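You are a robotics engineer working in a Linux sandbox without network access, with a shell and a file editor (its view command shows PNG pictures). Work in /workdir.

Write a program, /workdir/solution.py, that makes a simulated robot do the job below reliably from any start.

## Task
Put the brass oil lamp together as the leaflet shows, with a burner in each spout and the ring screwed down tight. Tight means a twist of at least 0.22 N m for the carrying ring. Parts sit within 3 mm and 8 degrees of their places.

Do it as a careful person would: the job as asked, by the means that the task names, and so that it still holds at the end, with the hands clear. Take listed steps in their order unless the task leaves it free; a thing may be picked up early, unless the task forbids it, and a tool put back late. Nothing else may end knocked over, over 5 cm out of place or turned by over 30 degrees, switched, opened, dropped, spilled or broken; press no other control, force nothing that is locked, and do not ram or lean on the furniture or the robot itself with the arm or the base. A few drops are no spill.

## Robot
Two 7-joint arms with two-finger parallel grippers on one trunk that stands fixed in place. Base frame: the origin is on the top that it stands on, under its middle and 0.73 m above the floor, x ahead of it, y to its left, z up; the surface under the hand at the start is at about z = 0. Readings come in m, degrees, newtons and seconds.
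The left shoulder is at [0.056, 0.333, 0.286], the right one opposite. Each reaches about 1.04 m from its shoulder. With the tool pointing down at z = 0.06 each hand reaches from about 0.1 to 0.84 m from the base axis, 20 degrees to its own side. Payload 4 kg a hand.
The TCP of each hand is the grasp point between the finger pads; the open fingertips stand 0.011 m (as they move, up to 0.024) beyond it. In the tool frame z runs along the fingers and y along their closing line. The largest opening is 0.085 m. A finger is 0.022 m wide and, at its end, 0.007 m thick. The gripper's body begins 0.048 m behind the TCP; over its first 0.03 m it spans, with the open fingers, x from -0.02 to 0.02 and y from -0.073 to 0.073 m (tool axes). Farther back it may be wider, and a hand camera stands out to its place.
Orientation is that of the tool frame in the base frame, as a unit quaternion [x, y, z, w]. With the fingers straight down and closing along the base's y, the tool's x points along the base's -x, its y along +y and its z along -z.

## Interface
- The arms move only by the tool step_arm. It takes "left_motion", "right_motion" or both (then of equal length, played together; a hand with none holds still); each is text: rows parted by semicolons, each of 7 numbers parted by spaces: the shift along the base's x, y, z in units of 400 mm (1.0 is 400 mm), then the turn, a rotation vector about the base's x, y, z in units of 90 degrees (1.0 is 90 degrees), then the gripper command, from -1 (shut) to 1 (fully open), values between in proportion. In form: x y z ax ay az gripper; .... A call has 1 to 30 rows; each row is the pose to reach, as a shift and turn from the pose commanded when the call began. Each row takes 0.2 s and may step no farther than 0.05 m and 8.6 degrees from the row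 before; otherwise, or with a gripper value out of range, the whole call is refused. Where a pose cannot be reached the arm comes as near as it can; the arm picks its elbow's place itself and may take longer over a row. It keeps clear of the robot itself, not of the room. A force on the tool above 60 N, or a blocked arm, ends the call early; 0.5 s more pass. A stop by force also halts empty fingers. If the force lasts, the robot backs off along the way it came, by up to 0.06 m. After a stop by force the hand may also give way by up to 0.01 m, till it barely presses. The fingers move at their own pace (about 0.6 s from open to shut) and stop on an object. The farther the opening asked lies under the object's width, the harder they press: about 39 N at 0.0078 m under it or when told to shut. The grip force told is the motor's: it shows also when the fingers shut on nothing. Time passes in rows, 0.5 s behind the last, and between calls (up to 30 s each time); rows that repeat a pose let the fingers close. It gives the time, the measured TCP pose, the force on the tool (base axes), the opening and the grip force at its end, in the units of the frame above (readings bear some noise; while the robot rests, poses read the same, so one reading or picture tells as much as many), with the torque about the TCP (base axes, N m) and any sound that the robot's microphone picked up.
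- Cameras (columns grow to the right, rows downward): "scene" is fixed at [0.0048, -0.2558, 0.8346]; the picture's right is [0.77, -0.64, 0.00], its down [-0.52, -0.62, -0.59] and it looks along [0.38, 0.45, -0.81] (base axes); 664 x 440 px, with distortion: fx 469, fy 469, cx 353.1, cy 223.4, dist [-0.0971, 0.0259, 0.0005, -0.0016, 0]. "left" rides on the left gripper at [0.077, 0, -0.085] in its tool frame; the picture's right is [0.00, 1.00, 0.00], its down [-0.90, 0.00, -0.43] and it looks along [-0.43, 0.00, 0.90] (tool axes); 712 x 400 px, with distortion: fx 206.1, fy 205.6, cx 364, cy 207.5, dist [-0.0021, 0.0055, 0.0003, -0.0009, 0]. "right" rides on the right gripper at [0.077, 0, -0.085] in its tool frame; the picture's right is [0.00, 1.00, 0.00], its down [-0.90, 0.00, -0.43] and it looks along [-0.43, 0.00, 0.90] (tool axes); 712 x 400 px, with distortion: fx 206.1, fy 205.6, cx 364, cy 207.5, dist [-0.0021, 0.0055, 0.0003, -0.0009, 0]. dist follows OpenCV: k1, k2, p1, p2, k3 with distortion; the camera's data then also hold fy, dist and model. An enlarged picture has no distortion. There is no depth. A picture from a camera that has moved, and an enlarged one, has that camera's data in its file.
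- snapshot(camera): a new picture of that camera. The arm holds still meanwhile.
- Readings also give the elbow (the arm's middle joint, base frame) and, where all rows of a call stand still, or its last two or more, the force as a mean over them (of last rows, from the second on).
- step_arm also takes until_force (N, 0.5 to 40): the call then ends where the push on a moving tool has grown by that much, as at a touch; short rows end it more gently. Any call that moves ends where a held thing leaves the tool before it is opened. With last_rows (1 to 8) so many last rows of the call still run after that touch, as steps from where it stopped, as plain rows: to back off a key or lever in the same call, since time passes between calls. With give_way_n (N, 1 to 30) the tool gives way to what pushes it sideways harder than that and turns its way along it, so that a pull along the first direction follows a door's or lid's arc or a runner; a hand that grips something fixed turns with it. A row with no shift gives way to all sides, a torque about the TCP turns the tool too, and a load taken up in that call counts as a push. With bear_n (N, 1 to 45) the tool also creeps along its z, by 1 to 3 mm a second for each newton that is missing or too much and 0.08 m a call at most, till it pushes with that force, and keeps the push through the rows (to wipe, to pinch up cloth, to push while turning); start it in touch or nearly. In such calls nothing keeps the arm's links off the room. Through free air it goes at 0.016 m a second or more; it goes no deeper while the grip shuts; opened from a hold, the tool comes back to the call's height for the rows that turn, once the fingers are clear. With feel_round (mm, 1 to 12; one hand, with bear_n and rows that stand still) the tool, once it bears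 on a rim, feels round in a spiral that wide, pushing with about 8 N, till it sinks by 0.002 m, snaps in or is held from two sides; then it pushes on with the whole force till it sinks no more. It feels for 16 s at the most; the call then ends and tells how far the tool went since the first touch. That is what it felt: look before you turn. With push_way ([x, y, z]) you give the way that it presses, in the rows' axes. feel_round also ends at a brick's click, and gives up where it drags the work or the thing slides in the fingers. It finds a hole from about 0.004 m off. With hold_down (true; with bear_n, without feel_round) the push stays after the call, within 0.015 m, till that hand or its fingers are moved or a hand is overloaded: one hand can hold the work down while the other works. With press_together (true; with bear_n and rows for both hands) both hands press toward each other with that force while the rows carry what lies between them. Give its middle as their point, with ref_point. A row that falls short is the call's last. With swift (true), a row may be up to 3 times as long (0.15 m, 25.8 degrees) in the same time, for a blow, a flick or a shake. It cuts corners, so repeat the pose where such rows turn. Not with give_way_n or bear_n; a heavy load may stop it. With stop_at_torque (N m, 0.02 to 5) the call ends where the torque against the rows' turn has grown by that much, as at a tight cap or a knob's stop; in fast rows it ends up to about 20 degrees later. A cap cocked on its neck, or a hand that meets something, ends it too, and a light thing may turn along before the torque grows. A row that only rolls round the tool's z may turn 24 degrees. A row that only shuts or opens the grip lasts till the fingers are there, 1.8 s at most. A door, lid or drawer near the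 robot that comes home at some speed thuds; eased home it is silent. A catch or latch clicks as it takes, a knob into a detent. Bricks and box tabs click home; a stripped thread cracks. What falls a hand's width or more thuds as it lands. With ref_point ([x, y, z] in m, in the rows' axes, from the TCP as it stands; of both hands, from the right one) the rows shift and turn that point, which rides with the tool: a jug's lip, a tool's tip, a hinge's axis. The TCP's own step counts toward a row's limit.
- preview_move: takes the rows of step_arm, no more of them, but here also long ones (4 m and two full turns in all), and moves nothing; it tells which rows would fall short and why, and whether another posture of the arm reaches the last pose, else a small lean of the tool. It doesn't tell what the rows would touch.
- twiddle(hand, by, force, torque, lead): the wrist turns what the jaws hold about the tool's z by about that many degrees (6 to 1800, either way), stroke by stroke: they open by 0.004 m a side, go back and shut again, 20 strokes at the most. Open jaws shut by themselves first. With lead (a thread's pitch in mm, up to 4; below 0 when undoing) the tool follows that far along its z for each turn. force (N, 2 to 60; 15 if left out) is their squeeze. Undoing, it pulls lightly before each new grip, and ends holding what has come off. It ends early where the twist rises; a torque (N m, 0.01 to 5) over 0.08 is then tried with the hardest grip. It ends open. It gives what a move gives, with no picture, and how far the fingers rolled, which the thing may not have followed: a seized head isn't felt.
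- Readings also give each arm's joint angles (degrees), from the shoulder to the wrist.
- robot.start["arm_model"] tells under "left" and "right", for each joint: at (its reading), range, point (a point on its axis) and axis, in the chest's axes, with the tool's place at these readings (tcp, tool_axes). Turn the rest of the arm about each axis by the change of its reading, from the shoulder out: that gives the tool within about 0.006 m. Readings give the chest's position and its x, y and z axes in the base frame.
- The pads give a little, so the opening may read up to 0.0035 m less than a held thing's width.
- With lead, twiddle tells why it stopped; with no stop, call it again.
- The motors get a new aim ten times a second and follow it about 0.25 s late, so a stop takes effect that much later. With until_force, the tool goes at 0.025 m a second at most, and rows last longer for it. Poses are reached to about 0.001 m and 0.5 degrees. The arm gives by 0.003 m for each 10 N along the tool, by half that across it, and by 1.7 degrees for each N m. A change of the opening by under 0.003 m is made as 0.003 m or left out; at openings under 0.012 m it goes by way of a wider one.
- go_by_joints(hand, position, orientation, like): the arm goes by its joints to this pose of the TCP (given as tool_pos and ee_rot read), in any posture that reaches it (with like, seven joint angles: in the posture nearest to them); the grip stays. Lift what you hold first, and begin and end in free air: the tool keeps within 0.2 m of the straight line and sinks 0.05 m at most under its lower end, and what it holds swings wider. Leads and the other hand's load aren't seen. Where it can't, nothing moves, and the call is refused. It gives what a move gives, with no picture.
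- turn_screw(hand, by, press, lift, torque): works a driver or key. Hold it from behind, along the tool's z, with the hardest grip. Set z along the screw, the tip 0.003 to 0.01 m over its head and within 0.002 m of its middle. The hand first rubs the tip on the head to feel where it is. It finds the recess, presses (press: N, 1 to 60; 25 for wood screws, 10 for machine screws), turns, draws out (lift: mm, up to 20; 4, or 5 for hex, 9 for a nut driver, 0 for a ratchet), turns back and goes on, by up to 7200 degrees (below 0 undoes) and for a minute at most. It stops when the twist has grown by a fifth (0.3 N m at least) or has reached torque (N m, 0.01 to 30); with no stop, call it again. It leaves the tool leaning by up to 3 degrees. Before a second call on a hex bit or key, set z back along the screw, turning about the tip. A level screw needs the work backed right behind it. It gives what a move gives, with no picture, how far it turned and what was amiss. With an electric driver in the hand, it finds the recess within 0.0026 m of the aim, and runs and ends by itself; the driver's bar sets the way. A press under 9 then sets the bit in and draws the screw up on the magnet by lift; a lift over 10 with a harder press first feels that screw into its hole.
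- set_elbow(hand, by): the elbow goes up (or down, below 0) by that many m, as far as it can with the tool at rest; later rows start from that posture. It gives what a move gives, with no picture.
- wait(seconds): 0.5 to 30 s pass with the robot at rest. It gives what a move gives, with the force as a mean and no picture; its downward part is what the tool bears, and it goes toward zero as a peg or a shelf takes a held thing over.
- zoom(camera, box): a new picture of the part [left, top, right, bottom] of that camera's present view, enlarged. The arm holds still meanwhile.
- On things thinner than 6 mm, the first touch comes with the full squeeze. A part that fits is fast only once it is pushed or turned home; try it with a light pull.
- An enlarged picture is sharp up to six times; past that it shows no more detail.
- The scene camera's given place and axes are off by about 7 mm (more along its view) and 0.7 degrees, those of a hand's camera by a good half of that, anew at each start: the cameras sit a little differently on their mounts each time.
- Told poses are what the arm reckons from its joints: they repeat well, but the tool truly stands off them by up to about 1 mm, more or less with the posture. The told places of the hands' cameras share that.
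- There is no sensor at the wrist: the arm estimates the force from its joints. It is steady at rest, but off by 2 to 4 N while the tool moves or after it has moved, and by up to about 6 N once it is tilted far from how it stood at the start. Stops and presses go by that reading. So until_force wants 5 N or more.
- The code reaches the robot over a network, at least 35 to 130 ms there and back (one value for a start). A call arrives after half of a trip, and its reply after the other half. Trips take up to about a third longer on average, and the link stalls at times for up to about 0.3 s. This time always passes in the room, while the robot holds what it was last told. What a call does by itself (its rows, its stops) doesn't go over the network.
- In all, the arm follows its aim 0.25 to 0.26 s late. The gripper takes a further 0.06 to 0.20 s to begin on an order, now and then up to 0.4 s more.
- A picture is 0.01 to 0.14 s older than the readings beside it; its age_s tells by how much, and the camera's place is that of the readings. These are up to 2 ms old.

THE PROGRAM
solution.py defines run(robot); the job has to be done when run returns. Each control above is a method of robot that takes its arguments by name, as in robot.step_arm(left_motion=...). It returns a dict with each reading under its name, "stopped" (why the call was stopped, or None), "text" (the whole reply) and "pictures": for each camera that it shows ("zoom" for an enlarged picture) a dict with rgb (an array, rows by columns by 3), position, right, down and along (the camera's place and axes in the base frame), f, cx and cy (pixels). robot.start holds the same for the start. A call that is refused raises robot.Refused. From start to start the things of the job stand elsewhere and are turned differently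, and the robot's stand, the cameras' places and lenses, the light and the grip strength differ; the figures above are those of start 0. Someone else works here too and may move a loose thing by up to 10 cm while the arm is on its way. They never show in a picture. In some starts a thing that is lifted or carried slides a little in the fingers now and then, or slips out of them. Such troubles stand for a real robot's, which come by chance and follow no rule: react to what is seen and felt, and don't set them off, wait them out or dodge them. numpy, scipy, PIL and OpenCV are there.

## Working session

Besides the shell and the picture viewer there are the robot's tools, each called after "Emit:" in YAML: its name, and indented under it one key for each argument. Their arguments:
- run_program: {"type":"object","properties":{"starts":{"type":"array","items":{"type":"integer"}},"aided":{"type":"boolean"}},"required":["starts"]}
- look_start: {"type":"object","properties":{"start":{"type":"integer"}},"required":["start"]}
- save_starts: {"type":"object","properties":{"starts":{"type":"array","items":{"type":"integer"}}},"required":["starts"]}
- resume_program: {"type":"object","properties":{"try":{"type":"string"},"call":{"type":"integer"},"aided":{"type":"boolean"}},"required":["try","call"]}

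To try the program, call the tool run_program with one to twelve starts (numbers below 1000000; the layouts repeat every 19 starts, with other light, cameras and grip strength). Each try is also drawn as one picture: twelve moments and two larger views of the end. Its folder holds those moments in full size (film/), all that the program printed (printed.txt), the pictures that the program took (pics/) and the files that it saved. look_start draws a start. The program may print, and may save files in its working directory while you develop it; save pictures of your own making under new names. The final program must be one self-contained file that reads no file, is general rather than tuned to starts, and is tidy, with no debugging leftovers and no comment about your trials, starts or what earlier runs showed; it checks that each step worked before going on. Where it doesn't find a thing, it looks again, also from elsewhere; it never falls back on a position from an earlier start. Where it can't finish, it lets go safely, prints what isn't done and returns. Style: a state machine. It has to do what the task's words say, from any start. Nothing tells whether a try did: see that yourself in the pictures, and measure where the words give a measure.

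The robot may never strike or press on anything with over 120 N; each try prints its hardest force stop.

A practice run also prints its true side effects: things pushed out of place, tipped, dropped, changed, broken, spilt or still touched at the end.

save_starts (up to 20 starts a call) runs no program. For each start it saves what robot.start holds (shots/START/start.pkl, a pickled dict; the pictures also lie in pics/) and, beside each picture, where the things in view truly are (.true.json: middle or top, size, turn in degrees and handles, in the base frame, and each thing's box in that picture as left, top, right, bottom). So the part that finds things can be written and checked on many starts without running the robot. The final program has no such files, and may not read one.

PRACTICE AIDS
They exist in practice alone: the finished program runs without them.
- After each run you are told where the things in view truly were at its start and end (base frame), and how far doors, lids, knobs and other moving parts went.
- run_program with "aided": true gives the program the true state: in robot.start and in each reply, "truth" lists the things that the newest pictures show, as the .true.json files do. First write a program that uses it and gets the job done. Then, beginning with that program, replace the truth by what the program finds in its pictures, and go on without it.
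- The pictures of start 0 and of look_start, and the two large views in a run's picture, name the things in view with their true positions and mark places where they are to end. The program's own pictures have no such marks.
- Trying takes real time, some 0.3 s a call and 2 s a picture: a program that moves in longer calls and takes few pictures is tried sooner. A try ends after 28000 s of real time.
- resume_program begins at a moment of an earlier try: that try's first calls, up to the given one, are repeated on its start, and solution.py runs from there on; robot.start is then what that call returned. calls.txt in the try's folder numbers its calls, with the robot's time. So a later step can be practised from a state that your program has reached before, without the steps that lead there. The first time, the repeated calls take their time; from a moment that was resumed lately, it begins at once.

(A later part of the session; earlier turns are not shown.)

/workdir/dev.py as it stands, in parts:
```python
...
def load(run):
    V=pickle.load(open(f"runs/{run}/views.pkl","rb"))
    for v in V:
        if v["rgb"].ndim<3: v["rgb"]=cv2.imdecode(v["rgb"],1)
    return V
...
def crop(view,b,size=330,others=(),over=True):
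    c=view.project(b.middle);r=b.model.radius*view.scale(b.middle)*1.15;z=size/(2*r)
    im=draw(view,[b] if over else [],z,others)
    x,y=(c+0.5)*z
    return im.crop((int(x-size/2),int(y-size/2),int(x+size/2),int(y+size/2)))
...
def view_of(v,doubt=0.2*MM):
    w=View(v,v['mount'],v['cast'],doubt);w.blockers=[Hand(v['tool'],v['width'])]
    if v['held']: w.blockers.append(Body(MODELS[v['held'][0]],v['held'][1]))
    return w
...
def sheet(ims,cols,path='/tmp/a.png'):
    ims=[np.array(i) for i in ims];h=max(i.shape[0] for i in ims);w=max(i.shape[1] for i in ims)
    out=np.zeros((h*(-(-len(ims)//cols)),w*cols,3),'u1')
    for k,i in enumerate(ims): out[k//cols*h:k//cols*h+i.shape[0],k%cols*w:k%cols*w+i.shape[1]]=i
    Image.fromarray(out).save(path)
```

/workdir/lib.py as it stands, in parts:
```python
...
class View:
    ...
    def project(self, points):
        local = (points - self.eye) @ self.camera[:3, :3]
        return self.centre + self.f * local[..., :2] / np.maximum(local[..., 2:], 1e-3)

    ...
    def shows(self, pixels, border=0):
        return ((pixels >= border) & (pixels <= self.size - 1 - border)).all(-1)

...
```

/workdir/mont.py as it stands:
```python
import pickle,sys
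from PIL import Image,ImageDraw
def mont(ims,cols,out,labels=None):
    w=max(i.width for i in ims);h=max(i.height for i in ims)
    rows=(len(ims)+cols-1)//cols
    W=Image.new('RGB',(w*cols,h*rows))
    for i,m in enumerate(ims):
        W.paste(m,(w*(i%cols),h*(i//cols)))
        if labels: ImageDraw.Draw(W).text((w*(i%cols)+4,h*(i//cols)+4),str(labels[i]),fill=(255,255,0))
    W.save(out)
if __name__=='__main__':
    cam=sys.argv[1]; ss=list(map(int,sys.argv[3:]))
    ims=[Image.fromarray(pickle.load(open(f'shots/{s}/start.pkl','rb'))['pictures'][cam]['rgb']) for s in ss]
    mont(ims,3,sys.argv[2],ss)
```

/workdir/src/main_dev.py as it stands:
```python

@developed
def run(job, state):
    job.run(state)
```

Emit:
run_program:
  starts: [3,4,9,15]
  aided: true

```text
start 3: the program ran to its end; ended at 735 s after 429 calls; force stops 0; side effects: velon burner on the floor; picture: runs/029_start3/film.png
truly, at the start (base frame, m): lamp foot middle [0.337, 0.121, 0.111], turned -79.0 degrees; lamp font middle [0.249, 0.415, 0.025], turned -160.0 degrees; wick burner middle [0.335, -0.001, 0.008], turned -178.0 degrees; wick burner middle [0.171, -0.128, 0.017], turned -118.0 degrees; wick burner middle [0.213, 0.008, 0.008], turned 11.0 degrees; wick burner middle [0.29, -0.11, 0.023], turned -90.0 degrees; font dome middle [0.453, 0.447, 0.016], turned -154.0 degrees; shade holder middle [0.372, -0.147, 0.04], turned 59.0 degrees; carrying ring middle [0.283, -0.203, 0.017], turned -168.0 degrees; pegged board middle [0.335, 0.31, 0.013], turned -90.0 degrees; lamp leaflet middle [0.556, 0.1, 0.133], turned -90.0 degrees; burner board middle [0.335, -0.11, 0.013], turned -90.0 degrees
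truly, at the end (base frame, m): lamp foot middle [0.337, 0.121, 0.111], turned -79.0 degrees; lamp font middle [0.337, 0.121, 0.123], turned 172.0 degrees; wick burner middle [0.902, -0.909, -0.722], turned -132.0 degrees; wick burner middle [0.171, -0.128, 0.017], turned -118.0 degrees; wick burner middle [0.403, 0.113, 0.141], turned -74.0 degrees; wick burner middle [0.29, -0.11, 0.023], turned -90.0 degrees; font dome middle [0.453, 0.447, 0.016], turned -154.0 degrees; shade holder middle [0.372, -0.147, 0.04], turned 59.0 degrees; carrying ring middle [0.283, -0.203, 0.017], turned -168.0 degrees
end t=735 mounted=3 tight=False troubles=['pick: the burner is not where it was', 'aim: no free route for the right arm', 'insert: the burner stuck above its seat', 'insert: the burner stuck above its seat', 'set_down: a part slipped out of the right hand', 'choose: the ring has been moved']

start 4: the program ran to its end; ended at 834 s after 487 calls; force stops 0; side effects: none; picture: runs/029_start4/film.png
truly, at the start (base frame, m): lamp foot middle [0.312, 0.102, 0.111], turned -128.0 degrees; lamp font middle [0.25, 0.383, 0.039], turned 117.0 degrees; wick burner middle [0.204, -0.022, 0.017], turned 11.0 degrees; wick burner middle [0.106, -0.075, 0.017], turned 173.0 degrees; wick burner middle [0.29, -0.058, 0.023], turned -90.0 degrees; wick burner middle [0.319, -0.256, 0.017], turned -53.0 degrees; font dome middle [0.42, 0.31, 0.036], turned -90.0 degrees; shade holder middle [0.417, -0.231, 0.021], turned -6.0 degrees; carrying ring middle [0.285, -0.178, 0.024], turned 151.0 degrees; lamp leaflet middle [0.556, 0.1, 0.133], turned -90.0 degrees; pegged board middle [0.335, 0.31, 0.013], turned -90.0 degrees; burner board middle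 [0.335, -0.11, 0.013], turned -90.0 degrees
truly, at the end (base frame, m): lamp foot middle [0.312, 0.103, 0.111], turned -128.0 degrees; lamp font middle [0.312, 0.103, 0.123], turned 14.0 degrees; wick burner middle [0.328, 0.038, 0.141], turned 21.0 degrees; wick burner middle [0.248, 0.086, 0.141], turned 127.0 degrees; wick burner middle [0.375, 0.119, 0.141], turned -59.0 degrees; wick burner middle [0.296, 0.167, 0.141], turned 18.0 degrees; font dome middle [0.311, 0.102, 0.166], turned -158.0 degrees; shade holder middle [0.311, 0.103, 0.21], turned 104.0 degrees; carrying ring middle [0.312, 0.103, 0.241], turned -15.0 degrees
end t=834 mounted=8 tight=True troubles=['aim: no free route for the right arm', 'set_down: the ring had to be put down']

start 9: the program ran to its end; ended at 907 s after 494 calls; force stops 0; side effects: none; picture: runs/029_start9/film.png
truly, at the start (base frame, m): lamp foot middle [0.319, 0.1, 0.111], turned -60.0 degrees; lamp font middle [0.269, 0.377, 0.039], turned 125.0 degrees; wick burner middle [0.231, -0.058, 0.023], turned -90.0 degrees; wick burner middle [0.15, -0.06, 0.017], turned -65.0 degrees; wick burner middle [0.312, 0.018, 0.008], turned -14.0 degrees; wick burner middle [0.321, -0.255, 0.017], turned 173.0 degrees; font dome middle [0.416, 0.31, 0.036], turned -90.0 degrees; shade holder middle [0.418, -0.205, 0.031], turned 38.0 degrees; carrying ring middle [0.374, -0.105, 0.024], turned -151.0 degrees; burner board middle [0.331, -0.11, 0.013], turned -90.0 degrees; lamp leaflet middle [0.552, 0.1, 0.133], turned -90.0 degrees; pegged board middle [0.33, 0.31, 0.013], turned -90.0 degrees
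truly, at the end (base frame, m): lamp foot middle [0.319, 0.101, 0.111], turned -60.0 degrees; lamp font middle [0.32, 0.101, 0.123], turned 22.0 degrees; wick burner middle [0.259, 0.076, 0.141], turned -79.0 degrees; wick burner middle [0.295, 0.162, 0.141], turned -47.0 degrees; wick burner middle [0.38, 0.126, 0.141], turned 102.0 degrees; wick burner middle [0.345, 0.04, 0.141], turned -139.0 degrees; font dome middle [0.32, 0.101, 0.166], turned 177.0 degrees; shade holder middle [0.319, 0.1, 0.21], turned 23.0 degrees; carrying ring middle [0.319, 0.101, 0.241], turned -13.0 degrees
end t=906 mounted=8 tight=True troubles=[]

start 15: the program ran to its end; ended at 815 s after 436 calls; force stops 0; side effects: none; picture: runs/029_start15/film.png
truly, at the start (base frame, m): lamp foot middle [0.392, -0.122, 0.111], turned 9.0 degrees; lamp font middle [0.301, 0.109, 0.039], turned -160.0 degrees; wick burner middle [0.285, -0.308, 0.023], turned -90.0 degrees; wick burner middle [0.247, -0.383, 0.017], turned -140.0 degrees; wick burner middle [0.371, -0.238, 0.008], turned 177.0 degrees; wick burner middle [0.297, -0.502, 0.017], turned -26.0 degrees; font dome middle [0.447, 0.2, 0.016], turned 36.0 degrees; shade holder middle [0.435, -0.456, 0.031], turned 38.0 degrees; carrying ring middle [0.345, -0.353, 0.024], turned -156.0 degrees; burner board middle [0.385, -0.36, 0.013], turned -90.0 degrees; lamp leaflet middle [0.606, -0.15, 0.133], turned -90.0 degrees; pegged board middle [0.385, 0.06, 0.013], turned -90.0 degrees
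truly, at the end (base frame, m): lamp foot middle [0.392, -0.122, 0.111], turned 9.0 degrees; lamp font middle [0.393, -0.122, 0.123], turned 150.0 degrees; wick burner middle [0.36, -0.179, 0.141], turned -108.0 degrees; wick burner middle [0.336, -0.089, 0.141], turned -4.0 degrees; wick burner middle [0.426, -0.065, 0.141], turned 28.0 degrees; wick burner middle [0.45, -0.155, 0.141], turned 48.0 degrees; font dome middle [0.393, -0.122, 0.166], turned -155.0 degrees; shade holder middle [0.392, -0.122, 0.21], turned 149.0 degrees; carrying ring middle [0.392, -0.122, 0.241], turned 132.0 degrees
end t=814 mounted=8 tight=True troubles=[]
```

```bash
cd /workdir; ./lg 029_start3 'travel|at grip|stopped: touch|  grip |== (PLAN|PICK|AIM|INSERT|RELEASE)|on lamp|  lamp \[' | awk '$1>98' | head -120
```

```text
 110.7 122 60 inspect font [(0.92)] [249.2 414.45 24.57] 7.4
 110.7 125 60 plan font True left 1.0 [336.76 121.95 100.6 ] 0
 122.1 132 64 refit font 0.93 0.93 [ 0.32 0.18 -0.1 ] 0.1 deg
 124.2 135 66 refit font 0.90 0.92 [0.13 0.18 0.05] 0.0 deg
 130.1 139 69 shut 0.0504 41.2 [-1.2 -2.9 0.3] [-0.18 -0.04 -0.18] mm [0.1 0.15 0.01] deg
 132.6 143 71 in hand font 0.92 [-0.7 -0.37 -0.89] mm [-0.05 0.55 -0.08] deg 0.0504
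 132.6 143 71 seat cost 0.5 [336.76 121.95 100.6 ]
 140.6 156 77 refit foot 0.78 0.93 [ 1.26 -0.89 0.07] 0.3 deg
 140.6 157 78 in hand font 0.93 [ 0.29 0.4 -0.39] mm [ 0.03 -0.13 -0.12] deg 0.0504
 147.6 164 81 lower 100.0 -> 100.3 [-0.31 0.19] [ 1.5 -0.8 -2.9] [ 0.09 0.07 -0.03]
 153.1 171 82 lower 4.0 -> 3.4 [-0.39 0.13] [ 0.8 -1.4 -2.9] [ 0.09 -0.1 -0.11]
 154.9 173 83 lower -5.0 -> 0.1 [-0.11 0.7 ] [ 0.6 -1.4 -2.1] [ 0.1 -0.03 -0.18]
 158.7 177 86 seated font 0.96 [-0.34 0.76 -0.51] 0.2 deg
 158.7 177 86 == CHOOSE
 172.5 189 94 inspect burner [(0.53), (0.93)] [213.69 8.09 8.3 ] 90.3
 172.5 191 94 plan burner True right 7.1 [404.06 112.6 124.67] 0
 189.5 204 100 refit burner 0.93 0.90 [-0.08 -0.07 0.04] 0.7 deg
 191.4 206 102 refit burner 0.88 0.89 [-0.13 -0.07 -0.01] 1.1 deg
 196.3 210 105 shut 0.015 41.7 [0. 0.7 1.1] [ 0.21 0.38 -0.57] mm [ 0.51 -0.09 0.2 ] deg
 198.8 213 107 in hand burner 0.91 [-0.15 0.79 -0.03] mm [-0.02 0.79 0.04] deg 0.015
 198.8 213 107 seat cost 0.9 [404.06 112.6 124.67]
 211.5 230 115 refit font 0.91 0.90 [-2.17 0.54 0.14] 0.4 deg
 211.5 232 116 in hand burner 0.86 [ 0.65 -0.12 0.54] mm [0.04 0.34 0.07] deg 0.015
 218.8 239 119 lower -5.0 -> -0.4 [ 0.65 -0.1 ] [0.2 0.5 2.4] [-0.41 0.26 -0.24]
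 223.0 243 122 refit font 0.88 0.88 [-0.18 0.53 0.02] 0.3 deg
 223.0 243 122 seated burner 0.76 [ 0.21 0. -0.08] 0.1 deg
 223.0 243 122 == CHOOSE
 239.5 257 130 inspect burner [(0.88)] [335.23 -0.58 9.37] 90.1
 239.5 277 130 plan burner False right 0.9 [160.73 23.02 8.03] 90
 265.8 294 135 refit burner 0.99 0.94 [-0.36 -0.18 -0.46] 12.3 deg
 268.0 296 137 refit burner 0.99 0.94 [0.07 0.03 0.1 ] 7.6 deg
 272.7 299 140 shut 0.015 42.0 [1. 0. 2.7] [-0.02 -0.13 0.56] mm [-0.14 -0.06 -0.09] deg
 275.3 303 142 in hand burner 0.97 [ 0.04 -0.03 -0.04] mm [ 0.01 -0.05 0.02] deg 0.015
 275.3 303 142 seat cost 0.6 [160.72 23.02 8.05]
 281.6 312 146 in hand burner 0.97 [ 0.17 -0.15 -0.05] mm [ 0. -0.15 -0.02] deg 0.015
 286.6 317 149 lower -5.0 -> 0.4 [0.07 1.19] [ 1.2 -0.8 3. ] [ 0.25 -0.01 0.02]
 290.6 320 151 == CHOOSE
 299.1 329 159 inspect burner [(0.94)] [144.47 27.61 8.79] 89.8
 299.1 336 159 plan burner True right 10.9 [327. 56.24 124.43] 0
 311.4 346 164 refit burner 0.80 0.91 [-0.14 0.11 -0.2 ] 6.4 deg
 313.5 348 166 lost burner 0.0
 313.5 348 166 TROUBLE the burner is not where it was
 313.5 348 166 == RECOVER
 318.6 352 168 == SURVEY
 346.6 383 196 refit foot 0.98 0.97 [ 1.63 -0.78 0.1 ] 0.2 deg
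 346.6 387 196 found burner [142.97 85. 8.52] 94
 346.6 387 196 == CHOOSE
 360.8 399 204 inspect burner [(0.94)] [143.64 84.45 8.96] 89.9
 360.8 414 204 plan burner False right 1.6 [173.21 50.7 7.96] 90
 397.7 436 212 refit burner 0.96 0.95 [-0.15 0.72 -0.2 ] 10.2 deg
 399.8 438 214 refit burner 0.94 0.95 [0. 0.03 0. ] 0.1 deg
 404.5 442 217 shut 0.015 41.7 [ 0.2 -0.3 2.7] [0.11 0.26 0.69] mm [0.25 0.03 0.39] deg
 407.0 445 219 in hand burner 0.85 [-0.19 0.25 -0.05] mm [-0.01 -0.09 -0.06] deg 0.015
 407.0 445 219 seat cost 0.2 [173.2 50.71 8.06]
 410.8 451 223 in hand burner 0.85 [-0.15 -0.01 -0.06] mm [ 0. -0.19 -0. ] deg 0.015
 415.7 455 226 lower -5.0 -> 0.3 [-0.86 0.89] [ 1.2 -0.6 2.5] [0.07 0.06 0. ]
 419.7 458 228 == CHOOSE
 430.8 468 236 inspect burner [(0.96)] [157.63 42.41 8.81] 90.2
 430.8 484 236 plan burner False right 0.1 [174.47 48.92 8.08] 90
 452.3 498 241 refit burner 0.99 0.96 [-0.28 -0.49 0.41] 5.9 deg
 454.2 500 243 refit burner 0.97 0.97 [-0. -0.11 -0.05] 3.3 deg
 459.3 504 246 shut 0.015 41.9 [0.8 0.9 2.4] [0.09 0.36 0.55] mm [-0.02 -0.15 0.13] deg
 461.9 507 248 in hand burner 0.91 [-0.45 -0.14 -0.15] mm [ 0.01 0.18 -0.02] deg 0.015
 461.9 507 248 seat cost 0.1 [174.48 48.9 8.11]
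 465.2 512 252 in hand burner 0.93 [-0.31 0.17 -0.04] mm [-0. 0.26 0.04] deg 0.015
 468.8 516 254 lower -5.0 -> 0.5 [0.1 0.12] [ 0.5 -0.5 2.9] [0.31 0.11 0.01]
 472.5 519 256 == CHOOSE
 479.5 527 264 inspect burner [(0.88)] [159.98 40.37 8.56] 89.8
 479.5 534 264 plan burner True right 12.6 [328.11 55.73 124.79] 0
 491.9 543 269 refit burner 0.86 0.87 [-0.28 -0.11 -0.23] 5.1 deg
 494.0 545 271 refit burner 0.80 0.84 [-0.01 -0.26 0.1 ] 8.1 deg
 498.9 549 274 shut 0.015 42.1 [0.5 0. 1.7] [ 0.27 -0.1 -0.52] mm [0.02 0.28 0.14] deg
 501.4 554 276 in hand burner 0.80 [-0.2 0.07 0.37] mm [ 0.02 0.13 -0.05] deg 0.015
 501.4 554 276 seat cost 1.6 [345.77 187.55 124.66]
 501.4 555 276 TROUBLE no free route for the right arm
 501.4 555 276 == RECOVER
 505.1 560 277 == SURVEY
 533.2 609 305 refit foot 0.98 0.97 [-0.13 -0.06 0.08] 0.2 deg
 540.3 619 306 seat cost 1.1 [345.64 187.49 124.69]
 555.4 643 315 refit font 0.75 0.70 [ 1.19 -0.73 -0.63] 0.3 deg
 555.4 646 316 slip? 0.45 0.63
 555.4 646 316 in hand burner 0.63 [-3.62 0.23 4.76] mm [ 0.11 -2.41 -0.43] deg 0.0147
 561.5 652 318 lower -5.0 -> 11.1 [-0.01 0.19] [ 0.9 -0.8 2.1] [-0.65 0.47 0.25]
 561.5 652 318 TROUBLE the burner stuck above its seat
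 561.5 652 318 == RECOVER
 564.0 655 319 == SURVEY
 594.8 706 347 refit foot 0.97 0.98 [-1.28 0.76 0.84] 0.2 deg
 602.1 716 348 seat cost 2.6 [345.63 187.52 124.61]
 617.1 737 357 refit font 0.71 0.69 [ 0.66 -0.74 -0.29] 0.3 deg
 617.1 740 358 slip? 0.61 0.67
 617.1 740 358 in hand burner 0.61 [-0.14 -0.56 -0.06] mm [ 0.04 -0.26 0.02] deg 0.0147
 624.2 747 361 lower -5.0 -> 10.9 [-0.06 -0.91] [1. 1.5 2. ] [-0.78 0.5 -0.16]
 624.2 747 361 TROUBLE the burner stuck above its seat
 624.2 747 361 == RECOVER
 626.1 749 362 == SURVEY
 666.2 809 392 refit foot 0.99 0.98 [-0.39 0.73 0.22] 0.2 deg
 677.5 825 393 seat cost 3.1 [345.98 187.52 124.33]
 677.5 825 393 == SET_DOWN
 684.0 833 394 TROUBLE a part slipped out of the right hand
 684.0 833 394 == RECOVER
 684.8 833 395 == SURVEY
 713.6 875 423 refit foot 0.96 0.99 [-0.16 -0.08 0.43] 0.2 deg
 713.6 882 423 found burner None None
 713.6 882 423 == CHOOSE
 728.7 896 426 TROUBLE the ring has been moved
 728.7 896 426 == GIVE_UP
Not done: a burner is not on the lamp; a burner is not on the lamp; a burner is not on the lamp; a shade holder is not on the lamp; a ring is not on the lamp. Last troubl
```

```bash
cd /workdir; grep -E '  grip |on lamp|travel' runs/029_start3/log.txt | awk '$1>470' | cut -c1-150 | sed 's/  */ /g' | grep -v travel | head -40; cat > t1.py <<'E'
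from dev import *
V=load('029_start3');ims=[]
for k,v in enumerate(V):
    if v['held'] and v['held'][0]=='burner' and (v['time']>490 or 195<v['time']<213):
        w=view_of(v);b=w.blockers.pop()
        if w.f>700 and w.shows(w.project(b.middle),30): ims.append(crop(w,b,380));print(v['time'],v['name'],v['width'])
sheet(ims[:8],4)
E
python3 t1.py
```

```text
 479.5 528 264 grip burner 16 cost 28.5 left gap [1. 1.13] [ 59. 1. 0. 4. 293. 402.] cover 0.26
 479.5 530 264 grip burner 16 cost 12.8 left gap [1.82 3.67] [-76. 0. 2. -5. 121. 312.] cover 0.61
 479.5 532 264 grip burner 16 cost 12.6 right gap [1.08 3.42] [ 73. 1. 1. -4. 299. 89.] cover 0.49
 533.2 609 305 on lamp? font 0.98 [336.76 121.54 100.79] -8
 533.2 609 305 on lamp? burner 0.93 [402.79 113.18 124.53] -8
 533.2 609 305 on lamp? burner 0.46 [345.69 187.61 124.52] 82
 533.2 609 305 on lamp? burner 0.48 [271.07 130.69 124.71] 172
 533.2 609 305 on lamp? burner 0.33 [328.36 55.55 124.86] -97
 533.2 610 305 on lamp? dome 0.56 [337.93 121.66 145.35] -0
 594.8 707 347 on lamp? font 0.98 [336.65 121.58 100.74] -8
 594.8 707 347 on lamp? burner 0.90 [402.85 113.1 124.65] -8
 594.8 707 347 on lamp? burner 0.48 [345.55 188.44 124.76] 82
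 594.8 707 347 on lamp? burner 0.58 [270.6 131.18 124.69] 172
 594.8 707 347 on lamp? burner 0.30 [328.14 55.57 124.84] -98
 594.8 707 347 on lamp? dome 0.57 [337.53 122. 145.22] -0
 666.2 809 392 on lamp? font 0.97 [336.87 121.61 100.44] -8
 666.2 809 392 on lamp? burner 0.90 [402.98 112.88 124.16] -8
 666.2 809 392 on lamp? burner 0.38 [346.05 187.52 124.22] 82
 666.2 810 392 on lamp? burner 0.49 [270.9 131.02 124.36] 172
 666.2 810 392 on lamp? burner 0.29 [328.34 55.16 124.3 ] -98
 666.2 810 392 on lamp? dome 0.61 [337.72 121.92 144.66] 0
 666.2 815 392 on lamp? shade holder 0.17 [337.42 121.25 186.28] 4
 713.6 876 423 on lamp? font 0.98 [336.71 121.53 100.79] -8
 713.6 876 423 on lamp? burner 0.94 [402.9 113.02 124.62] -8
 713.6 876 423 on lamp? burner 0.40 [345.64 187.91 124.78] 82
 713.6 876 423 on lamp? burner 0.49 [270.63 130.63 124.69] 172
 713.6 876 423 on lamp? burner 0.33 [328.01 55.52 124.75] -98
 713.6 876 423 on lamp? dome 0.54 [338.08 121.96 145.65] 0
 713.6 881 423 on lamp? shade holder 0.16 [338.33 121.04 185.97] 16
198.8 PICK 0.015
211.5 AIM 0.015
501.4 PICK 0.015
555.4 AIM 0.0147
617.1 AIM 0.0147
```

View /tmp/a.png

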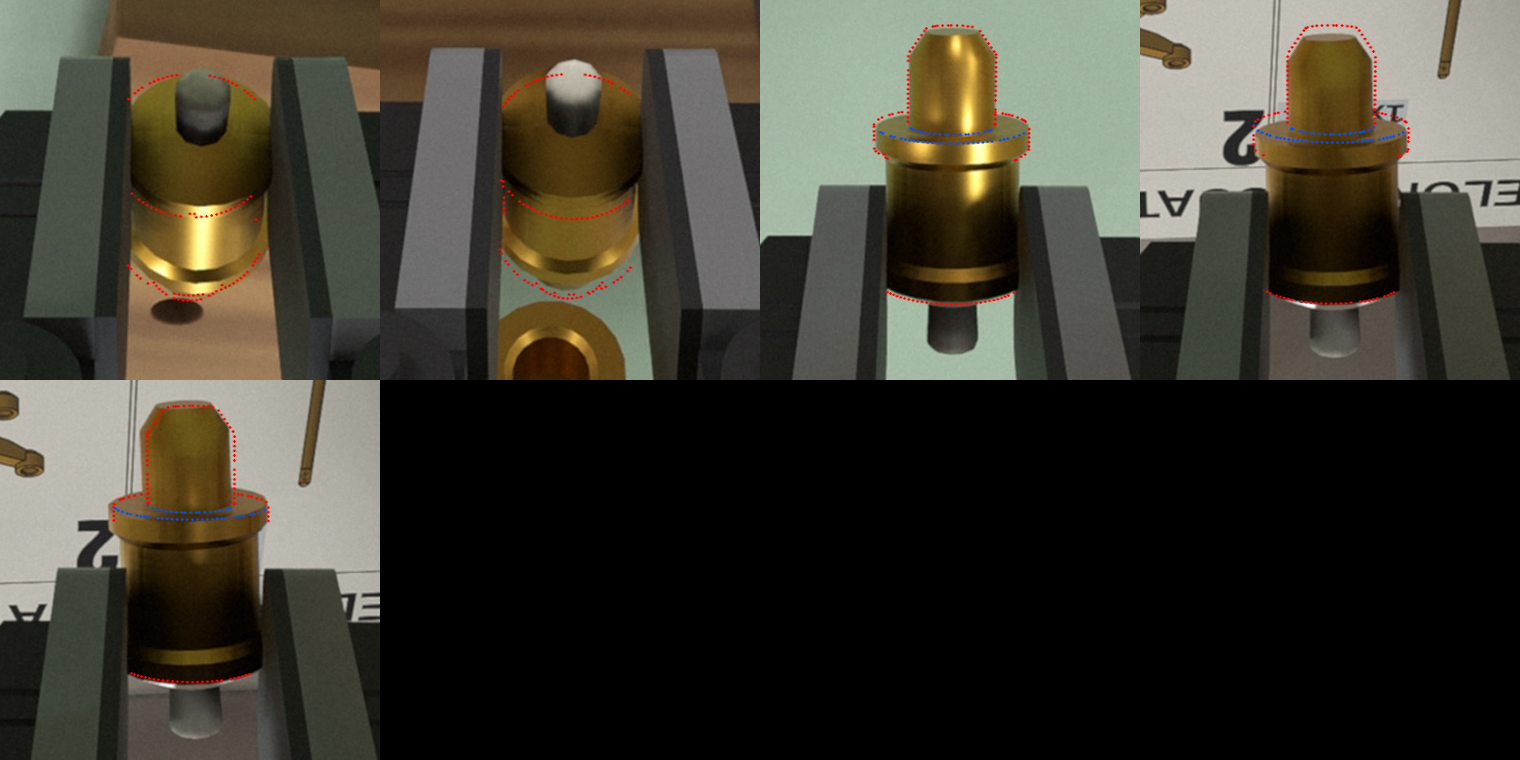

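```bash
cd /workdir; wc -l src/*.py; ls runs | tail -20; cat mk.sh build.sh
```

```text
    23 src/e1.py
    27 src/e2.py
    14 src/e3.py
    35 src/e4.py
    18 src/e5.py
    29 src/e6.py
    36 src/e7.py
    25 src/e8.py
    31 src/e9.py
   101 src/exp_base.py
   283 src/m1_geometry.py
    65 src/m2_models.py
   364 src/m3_vision.py
   407 src/m4_arms.py
   201 src/m5_grips.py
   250 src/m6_cell.py
   387 src/m7_job.py
    56 src/m9_dev.py
     4 src/main_dev.py
    21 src/x1.py
    20 src/x2.py
  2397 total
017_start16
017_start3
017_start4
018_start0
018_start4
019_start0
019_start4
020_start0
021_start0
022_start0
023_start0
024_start0
025_start0
026_start0
027_start0
028_start0
029_start15
029_start3
029_start4
029_start9
#!/bin/sh
./build.sh; cat lib.py src/main_dev.py > solution.py; python3 -c "import ast;ast.parse(open('solution.py').read())"
#!/bin/sh
cd /workdir; cat src/m[0-9]_*.py > lib.py
```

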